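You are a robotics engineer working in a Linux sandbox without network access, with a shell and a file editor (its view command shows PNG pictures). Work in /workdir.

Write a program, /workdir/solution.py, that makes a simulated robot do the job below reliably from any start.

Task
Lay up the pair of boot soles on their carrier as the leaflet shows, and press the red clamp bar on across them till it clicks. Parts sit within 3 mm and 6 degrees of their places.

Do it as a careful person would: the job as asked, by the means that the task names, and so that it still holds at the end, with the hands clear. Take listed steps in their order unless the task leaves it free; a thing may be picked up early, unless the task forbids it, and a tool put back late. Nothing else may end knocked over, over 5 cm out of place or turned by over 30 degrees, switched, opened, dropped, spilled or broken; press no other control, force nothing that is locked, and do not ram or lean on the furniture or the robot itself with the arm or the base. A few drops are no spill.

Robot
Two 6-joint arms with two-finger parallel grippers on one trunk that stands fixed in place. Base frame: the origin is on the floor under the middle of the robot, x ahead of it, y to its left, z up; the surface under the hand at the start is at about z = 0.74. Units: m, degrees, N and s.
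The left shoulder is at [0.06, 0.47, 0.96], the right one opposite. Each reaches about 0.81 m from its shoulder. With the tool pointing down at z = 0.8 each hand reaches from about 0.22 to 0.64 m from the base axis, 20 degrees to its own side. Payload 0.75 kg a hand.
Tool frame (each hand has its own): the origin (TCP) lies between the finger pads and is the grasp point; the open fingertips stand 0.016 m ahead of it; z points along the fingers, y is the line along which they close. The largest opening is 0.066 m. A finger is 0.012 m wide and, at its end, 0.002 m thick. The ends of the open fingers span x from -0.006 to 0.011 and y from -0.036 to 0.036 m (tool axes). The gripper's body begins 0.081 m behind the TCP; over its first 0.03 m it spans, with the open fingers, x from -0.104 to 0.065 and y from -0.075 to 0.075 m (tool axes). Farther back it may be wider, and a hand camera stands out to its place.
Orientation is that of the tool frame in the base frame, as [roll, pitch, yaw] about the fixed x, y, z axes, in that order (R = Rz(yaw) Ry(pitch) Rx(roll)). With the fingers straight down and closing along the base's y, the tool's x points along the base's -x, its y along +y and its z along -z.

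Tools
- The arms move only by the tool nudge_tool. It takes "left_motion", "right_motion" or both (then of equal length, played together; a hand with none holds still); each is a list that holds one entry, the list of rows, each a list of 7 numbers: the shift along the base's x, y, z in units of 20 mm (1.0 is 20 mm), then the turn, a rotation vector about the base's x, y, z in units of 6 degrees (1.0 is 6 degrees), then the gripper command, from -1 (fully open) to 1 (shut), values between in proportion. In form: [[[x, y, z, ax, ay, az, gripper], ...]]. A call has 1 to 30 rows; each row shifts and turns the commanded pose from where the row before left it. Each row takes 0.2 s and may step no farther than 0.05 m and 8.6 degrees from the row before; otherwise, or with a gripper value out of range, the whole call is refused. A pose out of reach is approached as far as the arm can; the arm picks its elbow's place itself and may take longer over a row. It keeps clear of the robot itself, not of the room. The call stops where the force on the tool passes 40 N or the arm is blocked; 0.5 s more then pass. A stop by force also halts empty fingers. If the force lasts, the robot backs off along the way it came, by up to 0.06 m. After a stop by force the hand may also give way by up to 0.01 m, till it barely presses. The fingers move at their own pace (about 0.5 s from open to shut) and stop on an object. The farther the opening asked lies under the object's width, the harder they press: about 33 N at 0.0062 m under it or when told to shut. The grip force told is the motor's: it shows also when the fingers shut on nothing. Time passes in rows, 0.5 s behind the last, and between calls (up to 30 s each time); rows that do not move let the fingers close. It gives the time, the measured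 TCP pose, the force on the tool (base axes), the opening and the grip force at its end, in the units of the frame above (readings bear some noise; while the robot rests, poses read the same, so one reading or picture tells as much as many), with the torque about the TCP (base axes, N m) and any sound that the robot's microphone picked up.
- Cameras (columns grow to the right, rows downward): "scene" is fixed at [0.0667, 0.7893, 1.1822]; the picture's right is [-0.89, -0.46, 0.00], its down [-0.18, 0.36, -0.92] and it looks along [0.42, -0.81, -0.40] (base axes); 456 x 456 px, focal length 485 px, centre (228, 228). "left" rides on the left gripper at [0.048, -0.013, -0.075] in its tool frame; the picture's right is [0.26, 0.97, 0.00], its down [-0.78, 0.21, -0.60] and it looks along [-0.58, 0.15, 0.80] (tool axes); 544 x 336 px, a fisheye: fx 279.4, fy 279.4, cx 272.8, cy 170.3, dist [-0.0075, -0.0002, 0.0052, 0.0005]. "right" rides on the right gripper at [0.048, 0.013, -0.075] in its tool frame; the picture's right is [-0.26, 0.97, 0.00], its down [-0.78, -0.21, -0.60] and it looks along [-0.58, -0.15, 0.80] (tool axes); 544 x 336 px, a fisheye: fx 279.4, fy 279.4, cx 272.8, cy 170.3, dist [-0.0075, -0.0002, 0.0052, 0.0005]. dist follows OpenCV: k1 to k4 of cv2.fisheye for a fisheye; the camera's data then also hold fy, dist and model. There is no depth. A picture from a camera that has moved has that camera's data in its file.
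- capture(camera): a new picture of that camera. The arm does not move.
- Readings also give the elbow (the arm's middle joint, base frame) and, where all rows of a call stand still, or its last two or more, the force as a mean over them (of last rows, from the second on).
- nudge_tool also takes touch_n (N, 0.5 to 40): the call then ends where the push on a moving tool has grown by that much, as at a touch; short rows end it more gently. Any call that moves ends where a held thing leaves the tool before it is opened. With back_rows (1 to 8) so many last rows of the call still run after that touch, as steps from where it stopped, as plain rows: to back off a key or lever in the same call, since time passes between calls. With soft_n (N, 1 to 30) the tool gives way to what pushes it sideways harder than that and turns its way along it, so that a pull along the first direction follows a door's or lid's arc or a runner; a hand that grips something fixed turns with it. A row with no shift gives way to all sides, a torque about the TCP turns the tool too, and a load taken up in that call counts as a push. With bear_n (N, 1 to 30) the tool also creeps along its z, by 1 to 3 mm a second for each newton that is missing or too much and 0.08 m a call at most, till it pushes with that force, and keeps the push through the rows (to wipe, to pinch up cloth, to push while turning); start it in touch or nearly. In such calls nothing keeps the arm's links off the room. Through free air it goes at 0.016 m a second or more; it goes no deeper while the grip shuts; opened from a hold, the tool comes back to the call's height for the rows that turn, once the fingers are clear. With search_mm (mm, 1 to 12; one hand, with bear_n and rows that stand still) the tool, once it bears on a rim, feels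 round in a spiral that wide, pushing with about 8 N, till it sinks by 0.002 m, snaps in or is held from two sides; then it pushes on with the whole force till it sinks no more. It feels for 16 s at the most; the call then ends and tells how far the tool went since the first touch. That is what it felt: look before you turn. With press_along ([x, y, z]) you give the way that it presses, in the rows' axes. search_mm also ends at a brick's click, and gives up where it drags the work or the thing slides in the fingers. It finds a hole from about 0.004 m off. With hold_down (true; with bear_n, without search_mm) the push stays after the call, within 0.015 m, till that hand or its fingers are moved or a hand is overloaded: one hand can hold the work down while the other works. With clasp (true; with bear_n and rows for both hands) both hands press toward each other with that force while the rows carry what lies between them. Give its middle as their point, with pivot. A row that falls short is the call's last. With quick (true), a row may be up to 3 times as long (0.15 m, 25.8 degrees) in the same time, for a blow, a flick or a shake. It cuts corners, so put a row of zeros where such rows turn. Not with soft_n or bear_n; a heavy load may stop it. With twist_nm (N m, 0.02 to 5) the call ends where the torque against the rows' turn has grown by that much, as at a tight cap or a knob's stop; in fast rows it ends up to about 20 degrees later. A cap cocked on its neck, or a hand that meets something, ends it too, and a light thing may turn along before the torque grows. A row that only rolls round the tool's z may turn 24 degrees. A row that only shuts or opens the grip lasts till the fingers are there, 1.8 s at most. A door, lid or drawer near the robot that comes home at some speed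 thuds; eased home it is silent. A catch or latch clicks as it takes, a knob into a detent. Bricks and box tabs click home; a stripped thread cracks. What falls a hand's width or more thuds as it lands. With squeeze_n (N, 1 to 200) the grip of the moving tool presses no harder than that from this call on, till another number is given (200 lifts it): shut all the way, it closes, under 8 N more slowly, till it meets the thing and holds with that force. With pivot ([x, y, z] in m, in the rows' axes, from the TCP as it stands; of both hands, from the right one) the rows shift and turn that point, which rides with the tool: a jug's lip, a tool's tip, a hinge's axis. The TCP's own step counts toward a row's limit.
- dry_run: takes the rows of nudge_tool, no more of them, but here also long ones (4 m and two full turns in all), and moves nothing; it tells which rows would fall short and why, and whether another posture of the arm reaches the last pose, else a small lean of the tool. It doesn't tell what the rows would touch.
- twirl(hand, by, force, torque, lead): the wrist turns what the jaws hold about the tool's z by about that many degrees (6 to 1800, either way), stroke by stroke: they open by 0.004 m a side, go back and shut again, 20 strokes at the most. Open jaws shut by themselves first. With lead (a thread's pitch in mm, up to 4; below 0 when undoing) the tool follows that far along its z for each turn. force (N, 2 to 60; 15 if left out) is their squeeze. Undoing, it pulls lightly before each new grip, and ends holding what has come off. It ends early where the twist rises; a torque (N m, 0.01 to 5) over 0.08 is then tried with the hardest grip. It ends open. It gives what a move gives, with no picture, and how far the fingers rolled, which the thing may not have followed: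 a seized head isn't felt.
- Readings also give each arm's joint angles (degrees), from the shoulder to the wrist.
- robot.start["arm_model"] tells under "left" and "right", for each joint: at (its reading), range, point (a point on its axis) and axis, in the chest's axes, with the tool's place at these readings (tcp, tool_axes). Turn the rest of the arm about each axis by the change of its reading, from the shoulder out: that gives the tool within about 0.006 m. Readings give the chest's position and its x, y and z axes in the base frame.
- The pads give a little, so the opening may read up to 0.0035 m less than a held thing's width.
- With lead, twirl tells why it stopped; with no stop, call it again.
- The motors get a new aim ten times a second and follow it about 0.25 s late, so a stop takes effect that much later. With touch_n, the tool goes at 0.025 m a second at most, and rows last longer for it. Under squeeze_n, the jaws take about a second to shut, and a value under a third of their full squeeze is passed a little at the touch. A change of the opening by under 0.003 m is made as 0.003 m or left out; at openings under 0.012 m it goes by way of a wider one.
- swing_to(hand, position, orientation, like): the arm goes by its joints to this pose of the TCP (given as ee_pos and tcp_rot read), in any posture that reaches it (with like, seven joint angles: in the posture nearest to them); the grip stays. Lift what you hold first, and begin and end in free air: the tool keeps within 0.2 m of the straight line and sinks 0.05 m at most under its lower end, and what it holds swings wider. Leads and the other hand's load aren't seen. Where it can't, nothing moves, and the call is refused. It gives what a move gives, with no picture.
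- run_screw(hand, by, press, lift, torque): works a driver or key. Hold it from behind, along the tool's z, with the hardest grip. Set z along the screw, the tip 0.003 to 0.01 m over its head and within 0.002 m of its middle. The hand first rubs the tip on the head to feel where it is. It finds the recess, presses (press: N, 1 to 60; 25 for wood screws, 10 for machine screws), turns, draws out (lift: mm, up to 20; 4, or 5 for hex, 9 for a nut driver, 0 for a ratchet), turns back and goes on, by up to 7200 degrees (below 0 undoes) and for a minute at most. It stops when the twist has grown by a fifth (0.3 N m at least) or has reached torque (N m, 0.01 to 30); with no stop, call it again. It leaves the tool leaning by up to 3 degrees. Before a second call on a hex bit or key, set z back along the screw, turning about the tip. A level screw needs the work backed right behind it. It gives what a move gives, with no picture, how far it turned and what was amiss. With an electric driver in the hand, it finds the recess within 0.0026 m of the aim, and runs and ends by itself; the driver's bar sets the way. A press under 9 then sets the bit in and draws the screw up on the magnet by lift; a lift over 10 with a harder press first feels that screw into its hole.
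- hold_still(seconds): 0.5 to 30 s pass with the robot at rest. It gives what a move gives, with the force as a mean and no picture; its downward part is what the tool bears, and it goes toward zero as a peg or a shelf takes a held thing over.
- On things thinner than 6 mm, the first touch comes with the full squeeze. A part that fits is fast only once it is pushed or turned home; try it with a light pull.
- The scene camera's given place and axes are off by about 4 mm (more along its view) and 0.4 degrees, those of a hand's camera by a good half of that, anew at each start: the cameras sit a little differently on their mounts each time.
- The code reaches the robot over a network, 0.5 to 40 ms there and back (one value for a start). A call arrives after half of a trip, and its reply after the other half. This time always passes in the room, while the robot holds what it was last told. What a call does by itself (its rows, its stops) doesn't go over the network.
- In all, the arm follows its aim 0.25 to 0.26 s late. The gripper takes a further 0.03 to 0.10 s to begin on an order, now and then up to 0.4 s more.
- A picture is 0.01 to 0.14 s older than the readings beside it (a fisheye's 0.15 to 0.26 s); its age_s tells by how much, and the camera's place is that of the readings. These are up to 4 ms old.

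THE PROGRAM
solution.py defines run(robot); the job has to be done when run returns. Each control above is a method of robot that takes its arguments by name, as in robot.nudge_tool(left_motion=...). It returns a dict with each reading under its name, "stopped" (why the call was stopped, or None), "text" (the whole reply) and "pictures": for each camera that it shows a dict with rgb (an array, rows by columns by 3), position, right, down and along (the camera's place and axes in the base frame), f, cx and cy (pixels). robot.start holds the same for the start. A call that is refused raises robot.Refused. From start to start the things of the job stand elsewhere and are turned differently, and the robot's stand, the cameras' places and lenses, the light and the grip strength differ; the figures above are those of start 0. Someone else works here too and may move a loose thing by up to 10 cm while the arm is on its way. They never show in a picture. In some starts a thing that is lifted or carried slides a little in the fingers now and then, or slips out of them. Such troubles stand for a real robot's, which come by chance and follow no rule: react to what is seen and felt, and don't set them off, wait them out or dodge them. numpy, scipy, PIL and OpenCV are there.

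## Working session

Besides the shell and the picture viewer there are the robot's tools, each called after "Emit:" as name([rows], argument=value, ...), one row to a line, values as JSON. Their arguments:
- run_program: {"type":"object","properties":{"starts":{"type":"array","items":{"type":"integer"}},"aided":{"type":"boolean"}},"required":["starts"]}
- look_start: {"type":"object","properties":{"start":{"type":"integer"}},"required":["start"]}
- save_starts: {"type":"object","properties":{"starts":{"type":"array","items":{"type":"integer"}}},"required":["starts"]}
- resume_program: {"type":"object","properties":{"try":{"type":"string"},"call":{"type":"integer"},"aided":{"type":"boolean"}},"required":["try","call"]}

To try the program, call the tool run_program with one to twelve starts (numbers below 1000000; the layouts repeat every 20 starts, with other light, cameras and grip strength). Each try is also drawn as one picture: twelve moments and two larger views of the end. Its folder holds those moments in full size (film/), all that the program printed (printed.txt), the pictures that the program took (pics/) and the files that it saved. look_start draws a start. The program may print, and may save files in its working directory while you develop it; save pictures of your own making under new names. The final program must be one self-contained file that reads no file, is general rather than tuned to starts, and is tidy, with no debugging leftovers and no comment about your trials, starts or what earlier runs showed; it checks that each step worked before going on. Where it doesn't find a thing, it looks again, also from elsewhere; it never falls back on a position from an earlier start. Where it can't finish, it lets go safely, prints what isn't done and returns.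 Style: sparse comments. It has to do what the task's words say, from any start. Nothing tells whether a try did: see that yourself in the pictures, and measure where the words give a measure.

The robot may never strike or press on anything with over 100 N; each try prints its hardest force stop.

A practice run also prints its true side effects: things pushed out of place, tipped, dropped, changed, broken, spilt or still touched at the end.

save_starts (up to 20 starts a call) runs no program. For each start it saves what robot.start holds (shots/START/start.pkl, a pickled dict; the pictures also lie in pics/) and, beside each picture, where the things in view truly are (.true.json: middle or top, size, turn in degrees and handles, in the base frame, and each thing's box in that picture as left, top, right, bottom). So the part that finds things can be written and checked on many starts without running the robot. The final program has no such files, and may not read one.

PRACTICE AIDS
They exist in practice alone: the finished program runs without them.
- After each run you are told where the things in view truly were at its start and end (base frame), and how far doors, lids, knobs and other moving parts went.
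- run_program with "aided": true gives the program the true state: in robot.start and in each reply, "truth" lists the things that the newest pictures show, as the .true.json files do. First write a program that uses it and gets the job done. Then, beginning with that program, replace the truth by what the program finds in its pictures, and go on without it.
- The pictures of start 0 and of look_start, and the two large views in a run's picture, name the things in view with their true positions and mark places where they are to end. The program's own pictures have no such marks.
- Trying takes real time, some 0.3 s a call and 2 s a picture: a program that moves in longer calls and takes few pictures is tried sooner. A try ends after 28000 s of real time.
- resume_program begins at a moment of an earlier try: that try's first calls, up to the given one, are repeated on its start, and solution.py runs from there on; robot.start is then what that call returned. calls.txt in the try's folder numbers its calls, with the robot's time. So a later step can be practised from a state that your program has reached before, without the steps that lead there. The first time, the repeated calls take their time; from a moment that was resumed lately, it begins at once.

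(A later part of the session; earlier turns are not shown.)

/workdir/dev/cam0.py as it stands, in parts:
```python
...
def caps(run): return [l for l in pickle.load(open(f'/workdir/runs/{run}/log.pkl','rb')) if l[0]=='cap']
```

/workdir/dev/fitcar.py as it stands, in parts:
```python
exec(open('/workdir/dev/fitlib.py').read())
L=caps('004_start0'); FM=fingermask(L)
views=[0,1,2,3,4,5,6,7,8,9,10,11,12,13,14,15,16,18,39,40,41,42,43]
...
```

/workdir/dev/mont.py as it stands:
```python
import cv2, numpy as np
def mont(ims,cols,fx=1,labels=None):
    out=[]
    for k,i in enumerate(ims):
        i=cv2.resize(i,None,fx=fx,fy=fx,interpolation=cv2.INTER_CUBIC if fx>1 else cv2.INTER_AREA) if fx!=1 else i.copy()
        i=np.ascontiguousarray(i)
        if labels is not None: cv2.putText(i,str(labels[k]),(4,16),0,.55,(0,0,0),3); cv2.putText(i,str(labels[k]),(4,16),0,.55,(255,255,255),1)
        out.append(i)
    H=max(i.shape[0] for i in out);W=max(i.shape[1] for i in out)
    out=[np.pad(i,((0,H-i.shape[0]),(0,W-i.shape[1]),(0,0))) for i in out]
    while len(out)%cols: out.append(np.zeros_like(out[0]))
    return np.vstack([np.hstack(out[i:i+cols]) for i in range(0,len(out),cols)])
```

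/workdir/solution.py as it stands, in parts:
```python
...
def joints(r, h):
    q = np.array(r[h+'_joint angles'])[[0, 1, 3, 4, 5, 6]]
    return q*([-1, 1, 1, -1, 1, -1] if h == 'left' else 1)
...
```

```bash
mkdir -p /workdir/src; cd /workdir; cat > src/a_geom.py <<'E'
"""Lay up a pair of boot soles on their carrier and press the clamp bar on. Lengths in mm, angles in degrees."""
import cv2
import numpy as np
from scipy.interpolate import CubicSpline
from scipy.ndimage import gaussian_filter1d
from scipy.spatial.transform import Rotation

# ---------------------------------------------------------------- geometry


def turn(axis, angle):
    a = np.radians(angle)
    i, j = (axis + 1) % 3, (axis + 2) % 3
    T = np.zeros(np.shape(a) + (4, 4))
    T[..., axis, axis] = T[..., 3, 3] = 1
    T[..., i, i] = T[..., j, j] = np.cos(a)
    T[..., j, i] = np.sin(a)
    T[..., i, j] = -np.sin(a)
    return T


def shift(x=0, y=0, z=0):
    T = np.zeros(np.broadcast(x, y, z).shape + (4, 4)) + np.eye(4)
    T[..., 0, 3], T[..., 1, 3], T[..., 2, 3] = x, y, z
    return T


def level(x, y, z, yaw):
    return shift(x, y, z) @ turn(2, yaw)


def pose(R, p):
    T = shift(*p)
    T[:3, :3] = R
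    return T


def inv(T):
    return np.linalg.inv(T)


def apply(T, X):
    return np.asarray(X) @ np.swapaxes(T[..., :3, :3], -1, -2) + (T[..., None, :3, 3] if T.ndim > 2 else T[:3, 3])


def twist(d):
    return pose(Rotation.from_rotvec(d[3:], degrees=True).as_matrix(), d[:3])


def gap_between(A, B):
    """Shift and rotation vector that take B to A, in the common frame."""
    return np.r_[A[:3, 3] - B[:3, 3], Rotation.from_matrix(A[:3, :3] @ B[:3, :3].T).as_rotvec(degrees=True)]


def heading(T):
    return np.degrees(np.arctan2(T[..., 1, 0], T[..., 0, 0]))


def tilt(T):
    return np.degrees(np.arccos(np.clip(T[..., 2, 2], -1, 1)))


def wrap(a, period=360):
    return (a + period / 2) % period - period / 2


def norm(v):
    return np.linalg.norm(v, axis=-1)


def unit(v):
    return v / (norm(v)[..., None] + 1e-12)


# ---------------------------------------------------------------- kinematics

SIDE = {'left': 1, 'right': -1}
UPPER, KINK, FORE, HAND = 305.85, 11.227, 300.0, 199.8
DOWN = turn(1, 180)


def shoulder(hand):
    return np.array([60, 470 * SIDE[hand], 960.0])


def links(hand, q):
    """Frames at the six joints, then the tool's."""
    q = np.moveaxis(np.asarray(q, float), -1, 0)
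    F = [shift(*shoulder(hand)) @ turn(2, q[0])]
    F.append(F[-1] @ turn(1, q[1] + KINK))
    F.append(F[-1] @ shift(z=UPPER) @ turn(1, q[2] - KINK))
    F.append(F[-1] @ shift(z=FORE) @ turn(2, q[3]))
    F.append(F[-1] @ turn(1, q[4]))
    F.append(F[-1] @ turn(2, q[5]))
    return F + [F[-1] @ shift(z=HAND)]


def fk(hand, q):
    return links(hand, q)[-1]


def ik(hand, T, straightest=1.0):
    """Joint angles, and by how much the wrist falls short with the elbow no straighter than given."""
    W = T[..., :3, 3] - HAND * T[..., :3, 2] - shoulder(hand)
    waist = np.degrees(np.arctan2(W[..., 1], W[..., 0]))
    longest = np.sqrt(UPPER ** 2 + FORE ** 2 + 2 * UPPER * FORE * np.cos(np.radians(straightest)))
    bend = np.arccos((np.minimum(norm(W), longest) ** 2 - UPPER ** 2 - FORE ** 2) / (2 * UPPER * FORE))
    upper = np.degrees(np.arctan2(norm(W[..., :2]), W[..., 2]) - np.arctan2(FORE * np.sin(bend), UPPER + FORE * np.cos(bend)))
    M = turn(1, -upper - np.degrees(bend)) @ turn(2, -waist) @ T
    wrist = np.degrees([np.arctan2(M[..., 1, 2], M[..., 0, 2]), np.arccos(np.clip(M[..., 2, 2], -1, 1)), np.arctan2(M[..., 2, 1], -M[..., 2, 0])])
    return np.stack([waist, upper - KINK, np.degrees(bend) + KINK, *wrist], -1), np.maximum(norm(W) - longest, 0)


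def joint_axes(F):
    return np.array([f[:3, k] for f, k in zip(F, (2, 1, 1, 2, 1, 2))]), np.array([f[:3, 3] for f in F[:6]])


def jacobian(hand, q, point=(0, 0, 0)):
    """Shift of a point of the tool and turn of the tool for one degree of each joint."""
    F = links(hand, q)
    axes, origins = joint_axes(F)
    return np.vstack([np.radians(np.cross(axes, apply(F[-1], point) - origins)).T, axes.T])


def gravity(hand, q):
    """Torque of the arm's own weight at each joint, N m."""
    F = links(hand, q)
    axes, origins = joint_axes(F)
    torque = np.zeros(6)
    for mass, link, centre in ((0.79, 1, (0, 0, 208)), (0.85, 2, (0, 0, 186)), (0.9, 5, (-12, 0, 75))):
        torque[:link + 1] += (np.cross(apply(F[link], centre) - origins, [0, 0, -9.81e-3 * mass]) * axes).sum(1)[:link + 1]
    return torque
E
cat > src/b_arm.py <<'E'


# ---------------------------------------------------------------- one soft arm


class Arm:
    """Drives one arm in read joint angles, allowing for the sag and the friction of its joints."""
    SAG = np.array([0, -0.1, 0.35, 0, 0.05, 0]), np.array([0, 0.165, 0, 1.2, 0.3, -2.0])
    BAND = np.array([0.12, 0.5, 0.28, 0.14, 0.17, 0.22]), np.array([0, 0.072, 0, 0, 0, 0])

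    def __init__(self, robot, hand):
        self.robot, self.hand = robot, hand
        self.grip = -1.0
        self.bias = np.zeros(6)
        self.read(robot.start)
        self.aim = self.q.copy()

    def read(self, reply):
        h = self.hand
        self.reply = reply
        self.opening = reply[h + '_finger_gap'] * 1000
        self.force = np.array(reply[h + '_force'])
        T = pose(Rotation.from_euler('xyz', reply[h + '_tcp_rot'], degrees=True).as_matrix(), np.array(reply[h + '_ee_pos']) * 1000)
        q = np.array(reply[h + '_joint angles'])[[0, 1, 3, 4, 5, 6]] * np.where([1, 0, 0, 1, 0, 1], -SIDE[h], 1)
        weight = np.r_[[1 / 0.08 ** 2] * 3, [1 / 0.04 ** 2] * 3]
        J = jacobian(h, q)
        self.q = q + np.linalg.solve(J.T * weight @ J + np.eye(6) / 0.04 ** 2, J.T * weight @ gap_between(T, fk(h, q)))

    def sync(self, q):
        """An absolute move, after which the commanded pose is known."""
        aim = q - self.spring(q)[0]
        T = fk(self.hand, aim)
        angles = Rotation.from_matrix(T[:3, :3]).as_euler('xyz', degrees=True)
        self.read(self.robot.swing_to(hand=self.hand, position=(T[:3, 3] / 1000).tolist(), orientation=angles.tolist()))
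        self.aim = aim

    def spring(self, q):
        torque = gravity(self.hand, q)
        return self.SAG[0] + self.SAG[1] * torque + self.bias, self.BAND[0] + self.BAND[1] * abs(torque)

    def send(self, aims, **options):
        rows = []
        for aim in aims:
            start, count = self.aim, 0
            while True:
                count += 1
                T = fk(self.hand, np.linspace(start, aim, count + 1))
                steps = np.array([gap_between(b, a) for a, b in zip(T, T[1:])])
                if norm(steps[:, :3]).max() < 48 and norm(steps[:, 3:]).max() < 8.4:
                    break
            rows += [[*(d / [20, 20, 20, 6, 6, 6]).tolist(), float(self.grip)] for d in steps]
            self.aim = np.array(aim)
        for k in range(0, len(rows), 30):
            self.read(self.robot.nudge_tool(**{self.hand + '_motion': [rows[k:k + 30]]}, **options))
            if self.reply['stopped']:
                return False
        return True

    def follow(self, path, relax=True):
        """Run through joint angles, one row each; then take the tension out so that the arm does not creep."""
        path = np.vstack([self.q, path])
        aims, way = [], np.zeros(6)
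        for a, b in zip(path, path[1:]):
            sag, band = self.spring(a)
            new = np.where(abs(b - a) > 0.02, np.sign(b - a), way)
            if not aims or new[1] != way[1]:
                aims.append(a - sag + 0.8 * band * new)
            way = new
            sag, band = self.spring(b)
            aims.append(b - sag + band * way)
        if relax:
            aims += [aims[-1]] * 2 + [path[-1] - sag]
        return self.send(aims)

    def rest(self):
        return self.send([self.q - self.spring(self.q)[0]])

    def trim(self, goal, point, tolerance, rounds=16):
        """Bring a point of the tool, and the tool's turn, to where they are at the goal. Small errors are crept out."""
        target = fk(self.hand, goal)
        boost, was = np.zeros(6), np.zeros(6)
        for _ in range(rounds):
            J = jacobian(self.hand, self.q, point)
            error = gap_between(target @ shift(*point), fk(self.hand, self.q) @ shift(*point))
            TRACE.append(np.r_[error, self.q])
            if (abs(error) < tolerance).all():
                break
            step = np.zeros(6)
            if (abs(error[3:]) > 0.7 * tolerance[3:]).any():
                step[3:] = np.linalg.solve(J[3:, 3:], error[3:])
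                step[3:][abs(step[3:]) < 0.4 * tolerance[3:].min()] = 0
            A = J[:3, :3] / tolerance[:3, None]
            step[:3] = np.linalg.solve(A.T @ A + np.eye(3) * 1.0, A.T @ (error[:3] / tolerance[:3]))
            step[:3][abs(step[:3]) * norm(A.T) < 0.5] = 0
            boost = np.where(np.sign(step) * was > 0, boost + 0.1, 0)
            was = np.sign(step)
            sag, band = self.spring(self.q)
            if not self.send([self.q + step - sag + was * band * (1 + boost * [1, 0.3, 1, 1, 1, 1])]):
                return False
        self.rest()
        return (abs(error) < tolerance).all()
E
cat > dev/e6.py <<'E'

TRACE=[]
def run(robot):
    np.set_printoptions(precision=2,suppress=True,linewidth=200)
    h='left'; a=Arm(robot,h); rng=np.random.default_rng(0)
    def Q(x,y,z,l,yaw=0): return ik(h,shift(x,y,z)@turn(2,yaw)@turn(1,-l)@DOWN)[0]
    a.sync(Q(440,200,930,15))
    import pickle; out=[]
    for k in range(10):
        x,y,l,yaw=[(384,74,0,-30),(466,74,10,0),(557,64,30,-7),(500,200,0,60),(560,0,35,-50)][k%5]
        up=Q(x-5,y+5,880,l,yaw); q=Q(x,y,835,l,yaw)
        a.follow(np.linspace(a.q,up,8)[1:]); e0=gap_between(fk(h,up),fk(h,a.q))
        a.follow(np.linspace(a.q,q,5)[1:]); TRACE.clear(); t=a.reply['clock']
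        ok=a.trim(q,(0,0,16),np.array([.3,.3,1.5,.5,.5,.3]),25)
        print(k,'up',e0,'arr',TRACE[0][:6],ok,len(TRACE),'end',gap_between(fk(h,q)@shift(z=16),fk(h,a.q)@shift(z=16)),q.round(0)); out.append((q,np.array(TRACE)))
    pickle.dump(out,open('trace.pkl','wb'))
E
cat src/a_geom.py src/b_arm.py dev/e6.py > solution.py; python3 -c "
exec(open('solution.py').read())
q=np.array([-40,40,60,10,50,30.]); print(ik('left',fk('left',q)), gravity('left',q))"
```

```text
(array([-40.,  40.,  60.,  10.,  50.,  30.]), np.float64(0.0)) [ 0.          9.89634902  4.54599245 -0.02528331  0.40312874  0.04166835]
```

Emit:
run_program(starts=[0])

```text
start 0: the program ran to its end; ended at 111 s after 97 calls; force stops 0; side effects: none; picture: runs/010_start0/film.png
truly, at the start (base frame, m): sole carrier middle [0.488, 0.0, 0.769], turned -90.0 degrees; heel counter middle [0.35, 0.213, 0.775], turned 71.0 degrees; toe guard middle [0.613, 0.208, 0.766], turned -90.0 degrees; heel cushion middle [0.442, 0.195, 0.754], turned -113.0 degrees; nylon shank middle [0.478, 0.278, 0.754], turned -90.0 degrees; forefoot pad middle [0.533, 0.2, 0.754], turned -90.0 degrees; left insole middle [0.48, -0.39, 0.763], turned -87.0 degrees; heel counter middle [0.334, -0.235, 0.775], turned -85.0 degrees; toe guard middle [0.617, -0.225, 0.766], turned -69.0 degrees; heel cushion middle [0.438, -0.243, 0.754], turned 78.0 degrees; nylon shank middle [0.392, -0.327, 0.754], turned -104.0 degrees; forefoot pad middle [0.515, -0.208, 0.754], turned -87.0 degrees; right insole middle [0.487, 0.379, 0.763], turned -90.0 degrees; clamp bar middle [0.485, -0.462, 0.756], turned -177.0 degrees; sole parts board middle [0.477, -0.32, 0.75], turned -87.0 degrees; sole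 parts board middle [0.488, 0.29, 0.75], turned -90.0 degrees
truly, at the end (base frame, m): sole carrier middle [0.488, 0.0, 0.769], turned -90.0 degrees; heel counter middle [0.35, 0.213, 0.775], turned 71.0 degrees; toe guard middle [0.613, 0.208, 0.766], turned -90.0 degrees; heel cushion middle [0.442, 0.195, 0.754], turned -113.0 degrees; nylon shank middle [0.478, 0.278, 0.754], turned -90.0 degrees; forefoot pad middle [0.533, 0.2, 0.754], turned -90.0 degrees; left insole middle [0.48, -0.39, 0.763], turned -87.0 degrees; heel counter middle [0.334, -0.235, 0.775], turned -85.0 degrees; toe guard middle [0.617, -0.225, 0.766], turned -69.0 degrees; heel cushion middle [0.438, -0.243, 0.754], turned 78.0 degrees; nylon shank middle [0.392, -0.327, 0.754], turned -104.0 degrees; forefoot pad middle [0.515, -0.208, 0.754], turned -87.0 degrees; right insole middle [0.487, 0.379, 0.763], turned -90.0 degrees; clamp bar middle [0.485, -0.462, 0.756], turned -177.0 degrees; sole leaflet middle [0.868, -0.009, 0.873], turned -87.0 degrees; sole parts board middle [0.488, 0.29, 0.75], turned -90.0 degrees
0 up [-0.19  0.1  -0.29 -0.01 -0.    0.09] arr [-0.46  0.75 -1.59  0.05  0.05  0.01] True 6 end [-0.21 -0.27  0.22 -0.3   0.02 -0.07] [-51.  39.  74.   0.  67. -21.]
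1 up [-0.01 -1.4   0.3  -0.19 -0.05  0.09] arr [-0.87 -0.61 -0.41 -0.09  0.18  0.09] True 4 end [ 0.39 -0.36  0.19 -0.31 -0.    0.21] [-47.  46.  62.   8.  65. -50.]
2 up [ 0.11 -1.39  0.58 -0.37  0.02  0.29] arr [-0.07 -0.3  -1.58  0.   -0.13  0.11] False 25 end [ 1.39 -1.19  3.28 -0.23  0.12 -0.02] [-45.  52.  55.  23.  51. -49.]
3 up [-0.74  0.35  1.41 -0.18  0.16  0.  ] arr [-1.51  0.24 -1.49  0.1   0.37 -0.02] True 3 end [-0.5  -0.2   0.42 -0.22  0.18  0.01] [-32.  40.  72.   0.  67. -92.]
4 up [ 0.64  0.09  0.17 -0.19  0.05 -0.12] arr [ 1.55 -0.76  0.96 -0.35 -0.25  0.09] True 3 end [ 0.03 -1.11  0.49 -0.23 -0.1  -0.24] [-42.  56.  49.  -7.  40.  12.]
5 up [-1.3  -0.31  0.2   0.07  0.3  -0.1 ] arr [ 0.59 -0.16 -1.4   0.14  0.01 -0.11] True 4 end [-0.69  0.37  0.37  0.35  0.03 -0.1 ] [-51.  39.  74.   0.  67. -21.]
6 up [-0.61 -1.6  -1.01 -0.16  0.16  0.2 ] arr [-1.26 -0.34 -1.99  0.08  0.22  0.21] True 11 end [ 0.68 -0.23  1.89  0.04  0.07 -0.13] [-47.  46.  62.   8.  65. -50.]
7 up [-0.4  -1.4   0.6  -0.27  0.13 -0.03] arr [-0.03 -1.1  -0.81 -0.12 -0.08 -0.1 ] True 8 end [-0.64  0.1   0.91  0.13  0.52  0.14] [-45.  52.  55.  23.  51. -49.]
8 up [-0.11 -0.71  1.29 -0.02  0.15  0.02] arr [ 0.83 -0.07 -0.09  0.06  0.19  0.01] True 5 end [-0.16 -0.14 -0.38  0.22  0.27 -0.11] [-32.  40.  72.   0.  67. -92.]
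9 up [0.01 0.79 0.19 0.27 0.09 0.  ] arr [ 0.06 -1.25 -0.34 -0.17 -0.1  -0.18] True 6 end [ 0.59  0.48 -0.41  0.25 -0.31  0.24] [-42.  56.  49.  -7.  40.  12.]
```

```bash
cd /workdir; python3 -c "
import pickle,numpy as np
np.set_printoptions(precision=2,suppress=True,linewidth=200)
O=pickle.load(open('runs/010_start0/trace.pkl','rb'))
for k in (2,6,7,9):
    q,t=O[k]; print(k); print(np.c_[t[:,:6],q-t[:,6:]])
"
```

```text
2
[[-0.07 -0.3  -1.58  0.   -0.13  0.11 -0.08  0.14  0.09  0.3  -0.21 -0.42]
 [-1.21 -0.46 -2.02 -0.07  0.19  0.17 -0.08  0.11  0.11 -0.06 -0.06 -0.3 ]
 [-0.02 -0.34  1.21 -0.38  0.04  0.4   0.01 -0.12  0.   -0.15  0.   -0.4 ]
 [ 0.42 -0.17  1.72 -0.34 -0.06  0.32  0.04 -0.15 -0.01 -0.08 -0.02 -0.31]
 [-0.32 -0.07  0.32 -0.13 -0.02  0.12 -0.02 -0.12  0.18  0.02 -0.11 -0.22]
 [-0.61  0.   -0.22 -0.03 -0.    0.04 -0.04 -0.1   0.25  0.06 -0.13 -0.17]
 [-0.62  0.01 -0.41 -0.03  0.01  0.04 -0.04 -0.09  0.25  0.06 -0.14 -0.17]
 [ 0.47 -0.22  1.51 -0.19 -0.2   0.33 -0.03 -0.1  -0.02  0.21 -0.01 -0.5 ]
 [-1.17 -1.28  0.61  0.02  0.06 -0.16 -0.14 -0.04 -0.06 -0.09  0.13  0.11]
 [ 0.02 -1.54  1.56 -0.32  0.19  0.15 -0.01  0.1  -0.56 -0.48  0.36  0.13]
 [ 0.17 -0.6   0.66 -0.2   0.2   0.18  0.03  0.12 -0.43 -0.37  0.31  0.09]
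 [-0.3  -0.18 -1.33 -0.32  0.32  0.39  0.06  0.16 -0.15 -0.39  0.06 -0.22]
 [ 0.09  1.04 -1.14  0.08  0.19  0.25  0.07  0.13 -0.1  -0.06  0.21 -0.1 ]
 [ 0.52 -1.77  0.52 -0.31 -0.25 -0.22 -0.05  0.02 -0.04  0.   -0.41  0.02]
 [-0.64 -0.39  0.29 -0.31  0.12  0.03  0.02 -0.18  0.27 -0.29 -0.23 -0.01]
 [ 0.64 -1.47  2.02 -0.59  0.    0.21  0.05 -0.06 -0.27 -0.4  -0.07 -0.08]
 [-0.06  1.06  1.63  0.24  0.32  0.13  0.07 -0.02 -0.43 -0.32  0.79  0.39]
 [-0.51 -1.03  2.46 -0.    0.2   0.21 -0.1   0.04 -0.65 -0.29  0.79  0.1 ]
 [ 0.4  -1.26  2.66 -0.13  0.27  0.32 -0.02  0.22 -1.06 -0.5   0.96  0.2 ]
 [ 1.05 -1.07  1.87  0.    0.19 -0.02  0.05  0.31 -1.06 -0.48  0.77  0.58]
 [ 0.13  0.34 -0.55  0.34  0.38 -0.08  0.05  0.34 -0.71 -0.38  0.75  0.62]
 [ 1.31 -1.39  1.52 -0.12 -0.12  0.   -0.01  0.25 -0.73 -0.1   0.3   0.15]
 [-0.37 -0.13  1.61 -0.1  -0.09 -0.06 -0.03 -0.28  0.27  0.02 -0.12 -0.02]
 [ 0.37  0.05  2.52 -0.19 -0.19  0.22 -0.   -0.27  0.1   0.12 -0.   -0.3 ]
 [-0.7  -0.02  1.75 -0.05  0.23  0.26 -0.02 -0.12 -0.21 -0.27  0.5  -0.01]]
6
[[-1.26 -0.34 -1.99  0.08  0.22  0.21 -0.09  0.2  -0.   -0.08  0.05 -0.28]
 [-0.82 -0.01 -1.14  0.08  0.19  0.24 -0.04  0.13 -0.05 -0.06  0.13 -0.25]
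 [-0.52 -0.22 -0.6   0.    0.11  0.23 -0.04  0.09 -0.06 -0.06  0.08 -0.25]
 [ 0.34 -1.11  1.53 -0.21 -0.18  0.13 -0.06 -0.09 -0.11  0.01 -0.06 -0.21]
 [ 0.54 -0.67  1.2  -0.27 -0.09  0.38  0.02 -0.07 -0.1  -0.08 -0.04 -0.35]
 [-0.78  0.92  0.87  0.2   0.31 -0.11  0.05 -0.07 -0.09 -0.15  0.48  0.27]
 [-0.44  0.48  0.77  0.08  0.21 -0.14  0.04 -0.06 -0.07 -0.15  0.3   0.27]
 [-0.36  0.41  0.59  0.08  0.2  -0.14  0.04 -0.03 -0.09 -0.15  0.28  0.27]
 [-0.37  0.41  0.49  0.08  0.2  -0.14  0.04 -0.02 -0.09 -0.15  0.27  0.27]
 [-0.34 -0.03  0.26  0.01  0.18 -0.15  0.03  0.01 -0.1  -0.18  0.18  0.27]
 [-0.26 -0.01  0.17  0.    0.18 -0.15  0.04  0.03 -0.11 -0.18  0.17  0.27]]
7
[[-0.03 -1.1  -0.81 -0.12 -0.08 -0.1  -0.06  0.12 -0.05  0.02 -0.22 -0.06]
 [ 0.02 -1.15  0.01 -0.28 -0.11  0.1  -0.06  0.03 -0.02  0.02 -0.22 -0.28]
 [-0.09 -1.04  0.01 -0.27 -0.1   0.09 -0.06  0.    0.05  0.02 -0.24 -0.28]
 [-0.16 -0.83 -0.01 -0.22 -0.09  0.11 -0.06 -0.01  0.07  0.04 -0.2  -0.29]
 [-0.2  -0.7   0.14 -0.2  -0.07  0.13 -0.05 -0.03  0.07  0.04 -0.15 -0.29]
 [-1.06  0.55 -0.54  0.    0.24  0.32 -0.03 -0.04  0.11 -0.08  0.22 -0.28]
 [ 1.18 -1.56  3.6  -0.38 -0.19  0.3  -0.03 -0.01 -0.62 -0.09  0.31 -0.21]
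 [-0.12  0.28  1.35  0.21  0.34  0.12  0.02  0.12 -0.65 -0.37  0.87  0.4 ]]
9
[[ 0.06 -1.25 -0.34 -0.17 -0.1  -0.18 -0.03  0.17 -0.18 -0.23 -0.15  0.27]
 [-0.98 -0.2  -1.05  0.12  0.25 -0.22 -0.01  0.12 -0.15 -0.23  0.32  0.28]
 [ 1.56  0.49 -0.08 -0.2  -0.02  0.15  0.15  0.13 -0.18 -0.18 -0.1   0.07]
 [ 0.61 -0.46  1.12 -0.37  0.06  0.17  0.07 -0.02 -0.08 -0.33 -0.1  -0.01]
 [ 0.69  1.59 -0.64  0.23 -0.    0.2   0.07 -0.02  0.09  0.34  0.06 -0.27]
 [ 0.25  0.19 -0.3   0.14 -0.17  0.25 -0.09 -0.01  0.08  0.54 -0.15 -0.56]]
```

```bash
cd /workdir; cat > dev/e7.py <<'E'

TRACE=[]
import pickle
DELTA={'left':np.array([0.527, 0.784, -1.11, -0.303, 2.082, 0.42]),'right':np.array([1.328, 0.423, -0.17, -3.575, -1.051, -1.464])}
TIP=np.array([2.5,0,17.])
HEEL=np.array([(0,33.67),(15.38,33.81),(30.63,31.9),(44.79,26.1),(55.02,14.85),(58.43,0)]); TOE=np.array([(0,45.57),(15.28,42.15),(29.88,36.53),(42.66,27.57),(51.91,15.02),(55.82,0)])
def wallframe(C,u,h,flare):
    C=np.vstack([C*[1,-1],C[-2::-1]]); cs=CubicSpline(np.linspace(-1,1,11),C); p=cs(u); t=unit(cs(u,1)); n=np.array([t[1],-t[0]])
    return level(*(p+n*(2.05+flare*h)),h,np.degrees(np.arctan2(t[1],t[0])))@turn(0,np.degrees(np.arctan(flare)))
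def G(F,l,flip): return F@turn(1,-l)@DOWN@turn(2,180*flip)@shift(*-TIP)
class X:
    def __init__(s,robot,h): s.a=Arm(robot,h); s.h=h; s.robot=robot; s.log=[]
    def Q(s,T): return ik(s.h,shift(z=-2.65)@T,8)[0]-DELTA[s.h]
    def T(s): return shift(z=2.65)@fk(s.h,s.a.q+DELTA[s.h])
    def go(s,T,n=None):
        q=s.Q(T); n=n or int(abs(q-s.a.q).max()/6)+4; s.a.follow(np.linspace(s.a.q,q,n+1)[1:])
    def line(s,T,n=4,**kw):
        C=s.T(); d=gap_between(T,C); s.a.follow([s.Q(shift(*(-d[:3]*(1-k/n)))@T) for k in range(1,n+1)],**kw)
    def jaws(s,mm):
        s.a.grip=float(np.clip(1-2*mm/66,-1,1)); s.a.send([s.a.aim]*4); print('jaws',mm,s.a.opening,s.a.reply[s.h+'_gripper_force'])
    def cap(s,tag,c=None):
        r=s.robot.capture(camera=c or s.h); s.a.reply.pop('truth',None); s.log.append(('cap',c or s.h,r['pictures'][c or s.h],s.a.reply,r.get('truth'),tag,s.a.q.copy()))
    def pick(s,P,g,w,name):
        T=P@g; s.go(shift(z=75)@T); s.jaws(w); s.cap(name+' high'); s.line(shift(z=30)@T); s.cap(name+' low'); s.line(T,5); print(name,'pick err',gap_between(s.T(),T)); s.cap(name+' open'); s.jaws(0); s.cap(name+' shut'); s.line(shift(z=75)@T,5); s.cap(name+' up')
    def poke(s,T,d,name,depth=3):
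        T=shift(*d,0)@T; s.line(shift(z=6+8)@T,2); e0=gap_between(s.T()@shift(*TIP),shift(-d[0],-d[1],0)@T@shift(*TIP)); s.line(shift(z=6-depth)@T,4); e=gap_between(s.T()@shift(*TIP),shift(-d[0],-d[1],0)@T@shift(*TIP)); print(name,d,e0[:3],e,s.a.force); return e[2]<4.3
    def search(s,T,d):
        s.line(shift(z=14)@T,2); s.line(shift(*d,8.5)@T,3)
        r=s.robot.nudge_tool(**{s.h+'_motion':[[[0,0,0,0,0,0,1]]*2]},bear_n=8,search_mm=4,press_along=[0,0,-1]); t0=s.a.reply['clock']; s.a.read(r); print('search',r['clock']-t0,gap_between(s.T()@shift(*TIP),T@shift(*TIP)),r['text'].split('\n')[-1]); s.a.aim=s.a.q-s.a.spring(s.a.q)[0]
def run(robot):
    np.set_printoptions(precision=1,suppress=True,linewidth=200)
    x=X(robot,'left'); x.a.sync(x.Q(shift(440,250,930)@DOWN)); C=shift(488,0,0)
    g=G(level(0,0,4.5,-20),20,1); x.pick(level(442,195,749,0),g,52,'cushion'); T=C@level(-104,73.96,772,0)@g
    x.go(shift(z=55)@T); x.cap('cushion over'); x.line(shift(z=12)@T); x.cap('cushion hover')
    for d in [(0,0),(0,0),(1,0),(-1,0),(0,1),(0,-1),(1,1),(-1,1),(1,-1),(-1,-1),(2,0),(-2,0),(0,2),(0,-2),(1.5,1.5),(-1.5,1.5),(1.5,-1.5),(-1.5,-1.5),(0,0),(0,0)]:
        ok=x.poke(T,d,'cushion'); x.cap('cushion poke')
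    x.search(T,(2,1.5)); x.cap('cushion searched'); x.jaws(46); x.cap('cushion released')
    x.line(shift(z=60)@T); x.cap('cushion after')
    x.a.sync(x.Q(shift(440,250,930)@DOWN))
    g=G(level(0,0,4,0),0,0); x.pick(level(478,278,749,0),g,34,'shank'); T=C@level(-22.06,74.38,772,-2.31)@g
    x.go(shift(z=55)@T); x.line(shift(z=12)@T); x.cap('shank hover')
    for d in [(0,0),(0,0),(1,0),(-1,0),(0,1),(0,-1),(2,0),(-2,0),(0,2),(0,-2)]:
        ok=x.poke(T,d,'shank'); x.cap('shank poke')
    x.search(T,(1,2)); x.cap('shank searched'); x.jaws(26); x.line(shift(z=60)@T); x.cap('shank after')
    pickle.dump(x.log,open('log.pkl','wb'))
E
cat src/a_geom.py src/b_arm.py dev/e7.py > solution.py; python3 -c "
exec(open('solution.py').read())
T=shift(460.3,96.5,794.0)@turn(2,-43)@DOWN; q=ik('left',T)[0]; q=np.array([-42.5,48.2,61.,-1.3,70.8,.9])
for k in range(5):
    J=jacobian('left',q); d=np.linalg.solve(J[:3][:,[0,1,4]],np.array([460.3,96.5,794.0])-fk('left',q)[:3,3]); q[[0,1,4]]+=d
print(q,apply(shift(z=2.65)@fk('left',q+DELTA['left']),[[-3.5,0,16],[8.5,0,16]]))
"
```

```text
[-42.57442798  50.62223283  61.          -1.3         68.69535309
   0.9       ] [[462.23753546  99.47909333 778.5782743 ]
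 [453.44404419 107.63329818 779.00659035]]
```

Emit:
run_program(starts=[0], aided=true)

```text
start 0: the program ran to its end; ended at 217 s after 137 calls; force stops 0; side effects: none; picture: runs/011_start0/film.png
truly, at the start (base frame, m): sole carrier middle [0.488, 0.0, 0.769], turned -90.0 degrees; heel counter middle [0.35, 0.213, 0.775], turned 71.0 degrees; toe guard middle [0.613, 0.208, 0.766], turned -90.0 degrees; heel cushion middle [0.442, 0.195, 0.754], turned -113.0 degrees; nylon shank middle [0.478, 0.278, 0.754], turned -90.0 degrees; forefoot pad middle [0.533, 0.2, 0.754], turned -90.0 degrees; left insole middle [0.48, -0.39, 0.763], turned -87.0 degrees; heel counter middle [0.334, -0.235, 0.775], turned -85.0 degrees; toe guard middle [0.617, -0.225, 0.766], turned -69.0 degrees; heel cushion middle [0.438, -0.243, 0.754], turned 78.0 degrees; nylon shank middle [0.392, -0.327, 0.754], turned -104.0 degrees; forefoot pad middle [0.515, -0.208, 0.754], turned -87.0 degrees; right insole middle [0.487, 0.379, 0.763], turned -90.0 degrees; clamp bar middle [0.485, -0.462, 0.756], turned -177.0 degrees; sole parts board middle [0.477, -0.32, 0.75], turned -87.0 degrees; sole parts board middle [0.488, 0.29, 0.75], turned -90.0 degrees
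truly, at the end (base frame, m): sole carrier middle [0.488, 0.002, 0.769], turned -90.0 degrees; heel counter middle [0.35, 0.213, 0.775], turned 71.0 degrees; toe guard middle [0.613, 0.208, 0.766], turned -90.0 degrees; heel cushion middle [0.385, 0.076, 0.777], turned -103.0 degrees; nylon shank middle [0.466, 0.077, 0.777], turned -93.0 degrees; forefoot pad middle [0.533, 0.2, 0.754], turned -90.0 degrees; left insole middle [0.48, -0.39, 0.763], turned -87.0 degrees; heel counter middle [0.334, -0.235, 0.775], turned -85.0 degrees; toe guard middle [0.617, -0.225, 0.766], turned -69.0 degrees; heel cushion middle [0.438, -0.243, 0.754], turned 78.0 degrees; nylon shank middle [0.392, -0.327, 0.754], turned -104.0 degrees; forefoot pad middle [0.515, -0.208, 0.754], turned -87.0 degrees; right insole middle [0.487, 0.379, 0.763], turned -90.0 degrees; clamp bar middle [0.485, -0.462, 0.756], turned -177.0 degrees; sole parts board middle [0.488, 0.29, 0.75], turned -90.0 degrees; sole parts board middle [0.477, -0.32, 0.75], turned -87.0 degrees
1  3.9  0.1 -0.1  0.1] [ 0.1  0.  -0.7]
cushion (0, 1) [ 1.5  1.5 12.4] [ 0.9  0.1  5.1 -0.1 -0.  -0.1] [ 0.   0.2 -0.3]
cushion (0, -1) [-1.1 -0.2 10.6] [ 0.8 -1.4  5.9 -0.1 -0.1  0. ] [-1.8  3.   5.2]
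cushion (1, 1) [ 0.7  1.2 11.4] [ 1.3  0.3  5.4 -0.2 -0.   0.1] [-1.2  1.8 -0.5]
cushion (-1, 1) [-0.6  0.9 12.7] [ 0.5 -0.   4.4 -0.2 -0.3  0.4] [ 0.3 -1.  -0.2]
cushion (1, -1) [ 0.8  0.3 10.9] [ 1.5 -1.5  6.2 -0.1 -0.1  0.1] [-2.2  3.2  1.2]
cushion (-1, -1) [-0.8 -1.2 11.9] [ 0.4 -1.9  6.  -0.  -0.3  0. ] [-0.9  4.5  5.6]
cushion (2, 0) [ 0.5  0.3 10.7] [ 3.3 -0.6  6.6 -0.1 -0.3  0.2] [-0.7  1.8  0.7]
cushion (-2, 0) [-0.8 -0.2 12.4] [-0.3 -1.6  6.1 -0.1 -0.3  0.2] [ 0.8 -1.   2.2]
cushion (0, 2) [-1.   1.3 11.9] [0.4 1.6 3.  0.1 0.  0.1] [ 1.1 -1.  -0.5]
cushion (0, -2) [-0.5 -1.4 11.4] [ 0.4 -1.5  4.9  0.2  0.2  0.3] [-2.2  5.8  2.6]
cushion (1.5, 1.5) [ 0.6  0.8 11.5] [1.4 0.5 5.2 0.1 0.1 0.1] [-1.8  0.8  0.5]
cushion (-1.5, 1.5) [-2.6  0.2 11.1] [-1.3 -0.2  6.3 -0.1 -0.1 -0.2] [-0.8  0.9  3.6]
cushion (1.5, -1.5) [ 0.3 -0.4 10.8] [ 1.  -0.9  2.7  0.3  0.2  0.3] [-2.5  2.3 -0.6]
cushion (-1.5, -1.5) [-1.7 -2.2 12.4] [-0.4 -2.5  6.6 -0.  -0.1  0.1] [-0.5  0.2  4.9]
cushion (0, 0) [-0.4 -0.6 11.5] [ 0.7 -0.9  3.7  0.1 -0.1  0. ] [-0.1  0.8  0.1]
cushion (0, 0) [-1.   1.   9.4] [ 0.7 -0.1  2.9  0.3  0.1  0.3] [-0.4  0.7 -0.9]
search 18.0 [ 4.1 -3.3  2.7 -0.9 -2.3  1.6] chest axes: [[1.0, 0.0, 0.0001], [0.0, 1.0, 0.0], [-0.0001, 0.0, 1.0]]
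jaws 46 45.900000000000006 0.1
jaws 34 34.1 0.0
shank pick err [ 0.7  1.2 -0.3 -0.1 -0.1  0.1]
jaws 0 16.7 33.0
shank (0, 0) [ 0.5  0.1 12.2] [0.5 0.5 4.8 0.  0.1 0.2] [-1.5  1.6  2.5]
shank (0, 0) [-0.1  0.4 10.7] [0.5 0.5 4.8 0.1 0.  0.1] [ 0.7 -0.8  5.9]
shank (1, 0) [0.6 0.8 8.6] [ 2.6 -0.4  5.2 -0.3 -0.3 -0. ] [ 1.1 -1.  -0.3]
shank (-1, 0) [-0.2  0.5 11.1] [ 0.3 -0.1  4.8 -0.1 -0.1 -0. ] [ 1.4 -1.6  4.8]
shank (0, 1) [-0.7  2.8  9.8] [ 0.2  1.1  5.4 -0.2 -0.3 -0. ] [-3.4  3.3 -0.7]
shank (0, -1) [-0.1 -1.  13.5] [ 0.7 -1.2  4.9 -0.  -0.2 -0.2] [ 2.5 -2.1  2.2]
shank (2, 0) [1.6 0.9 9.4] [ 3.1  0.4  4.6 -0.1 -0.2  0.1] [ 3.1 -1.6  4.4]
shank (-2, 0) [-2.5  0.9 11.1] [-0.6 -0.5  4.8 -0.2 -0.2  0.1] [-0.8  0.1  0.3]
shank (0, 2) [-1.1  4.2 12.1] [ 0.4  1.3  4.9 -0.3 -0.3  0.2] [-0.2  0.9 -1.2]
shank (0, -2) [ 1.1 -1.9 17. ] [ 1.3 -1.3  4.8 -0.2 -0.3  0.1] [-1.9  2.9  0.8]
search 18.299999999999983 [ 0.9  3.8  1.5 -1.2 -1.9  0.4] chest axes: [[1.0, 0.0, 0.0], [0.0, 1.0, 0.0001], [0.0, -0.0001, 1.0]]
jaws 26 25.7 0.1
```

```bash
cd /workdir; head -8 runs/011_start0/printed.txt; cat > dev/t.py <<'E'
exec(open('/workdir/dev/cam0.py').read())
L=caps('011_start0'); print([(k,l[5]) for k,l in enumerate(L) if 'poke' not in l[5]])
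V=[1,2,3,4,6,11,27,28,29,32,35,40,46,47]
cv2.imwrite('v/a.png',mont([np.ascontiguousarray(L[v][2]['rgb'][...,::-1]) for v in [2,4,6,11,27,28,29,32,35,40,46,47]],3,labels=[L[v][5] for v in [2,4,6,11,27,28,29,32,35,40,46,47]]))
E
python3 dev/t.py
```

```text
jaws 52 52.1 0.1
cushion pick err [ 0.9 -0.2  0.3 -0.1 -0.2  0.1]
jaws 0 35.0 33.1
cushion (0, 0) [ 0.4  0.3 13. ] [ 0.8 -0.8  3.3 -0.  -0.   0.1] [-0.1  1.  -0.6]
cushion (0, 0) [ 0.5  0.3 11.9] [ 0.8 -0.4  3.1  0.  -0.1  0.1] [ 0.6 -0.1  0.1]
cushion (1, 0) [ 1.3 -0.1 11.6] [1.1 0.7 3.  0.2 0.  0.1] [-1.2  0.1  0.5]
cushion (-1, 0) [-1.4 -0.7 11.8] [ 1.  -0.1  3.9  0.1 -0.1  0.1] [ 0.1  0.  -0.7]
cushion (0, 1) [ 1.5  1.5 12.4] [ 0.9  0.1  5.1 -0.1 -0.  -0.1] [ 0.   0.2 -0.3]
[(0, 'cushion high'), (1, 'cushion low'), (2, 'cushion open'), (3, 'cushion shut'), (4, 'cushion up'), (5, 'cushion over'), (6, 'cushion hover'), (27, 'cushion searched'), (28, 'cushion released'), (29, 'cushion after'), (30, 'shank high'), (31, 'shank low'), (32, 'shank open'), (33, 'shank shut'), (34, 'shank up'), (35, 'shank hover'), (46, 'shank searched'), (47, 'shank after')]
```

View /workdir/v/a.png

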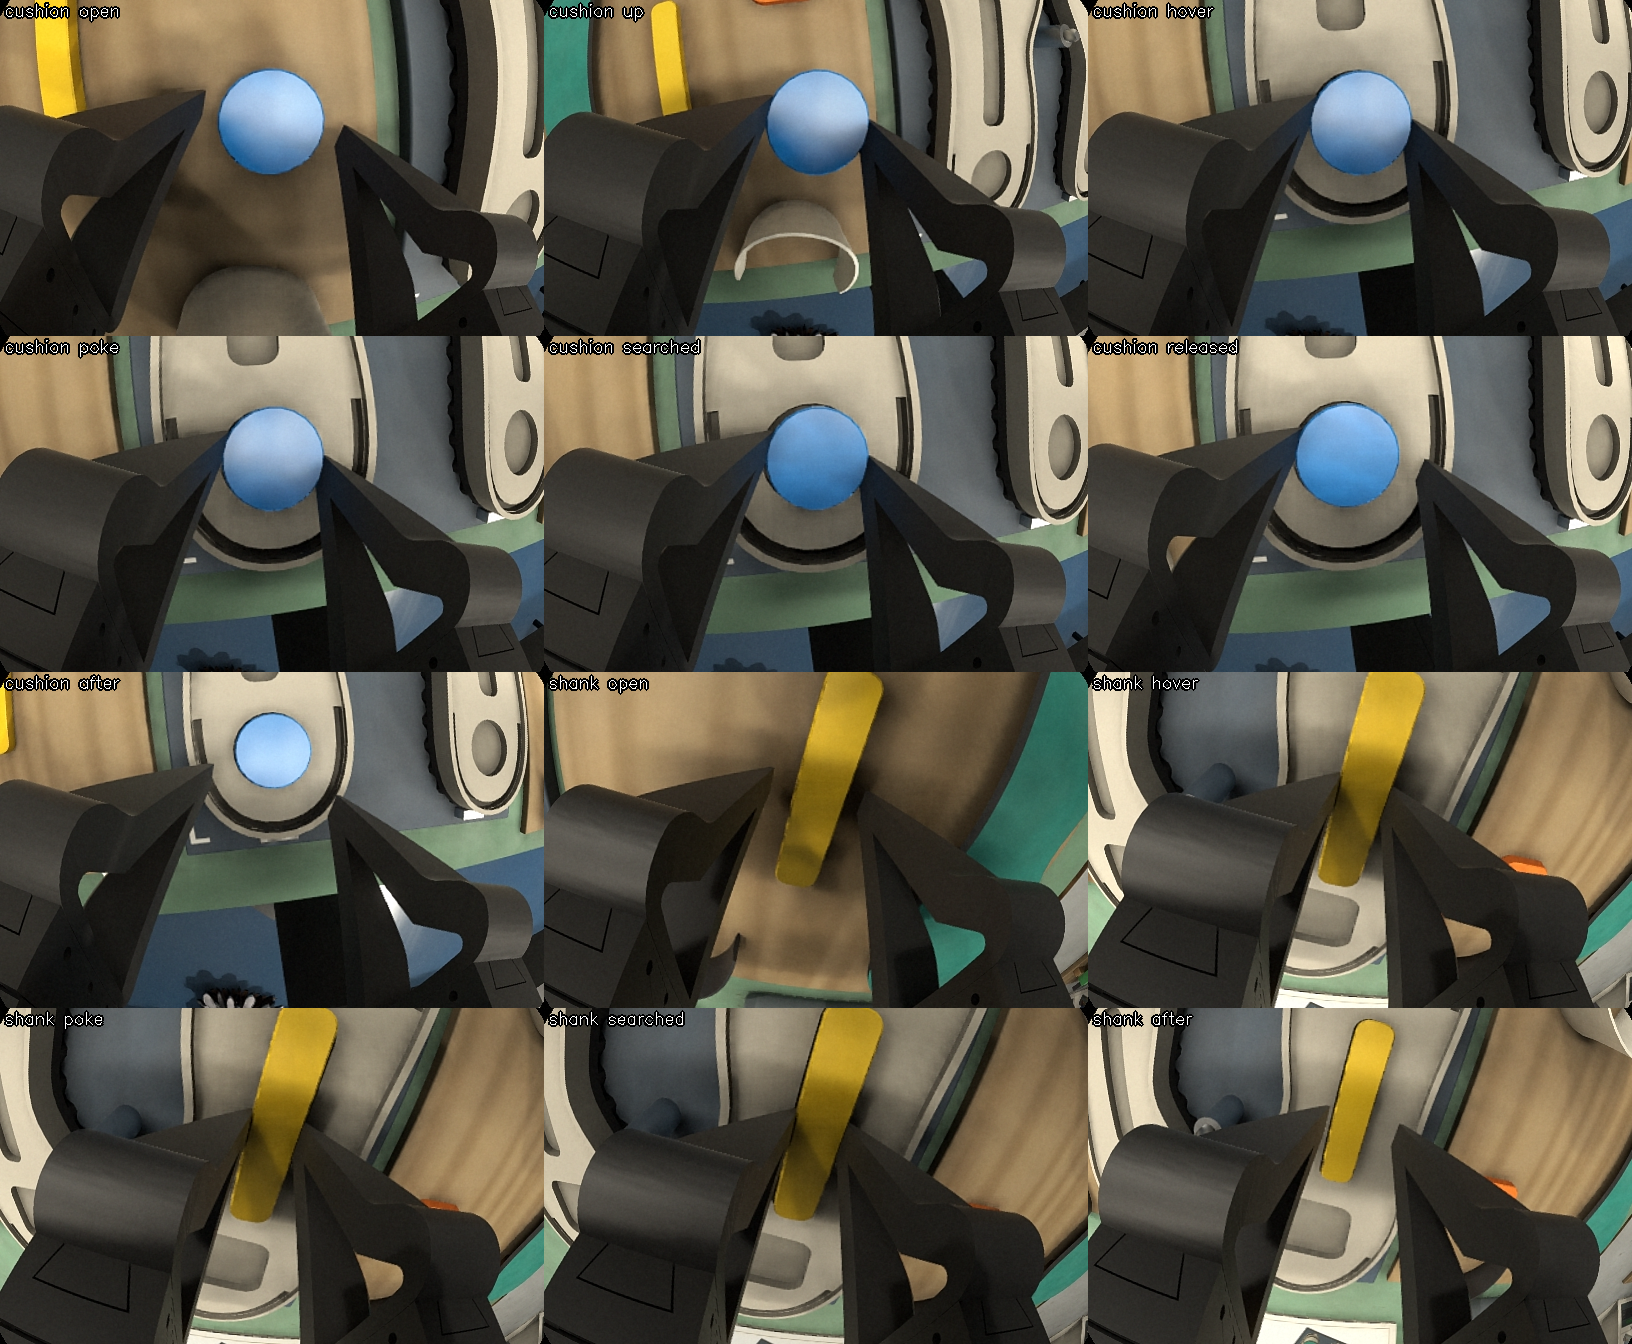

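```bash
cd /workdir; cat > dev/t.py <<'E'
exec(open('/workdir/dev/cam0.py').read())
L=caps('004_start0')
ims=[]
for v in [61,63,64,66]:
    im=(np.clip(L[v][2]['rgb'][...,::-1]/255.,0,1)**.55*255).astype(np.uint8); im=cv2.resize(im,None,fx=1.75,fy=1.75,interpolation=cv2.INTER_CUBIC)
    for x in range(0,544,50): cv2.putText(im,str(x),(int(x*1.75),12),0,.4,(0,0,255)); 
    for y in range(50,336,50):
        cv2.putText(im,str(y),(0,int(y*1.75)),0,.4,(0,0,255))
        for x in range(0,544,50): cv2.circle(im,(int((x+.5)*1.75),int((y+.5)*1.75)),1,(0,0,255),-1)
    ims.append(im); print(L[v][3]['left_finger_gap'])
cv2.imwrite('v/a.png',mont(ims,2))
E
python3 dev/t.py
```

```text
0.0
0.0161
0.0329
0.066
```

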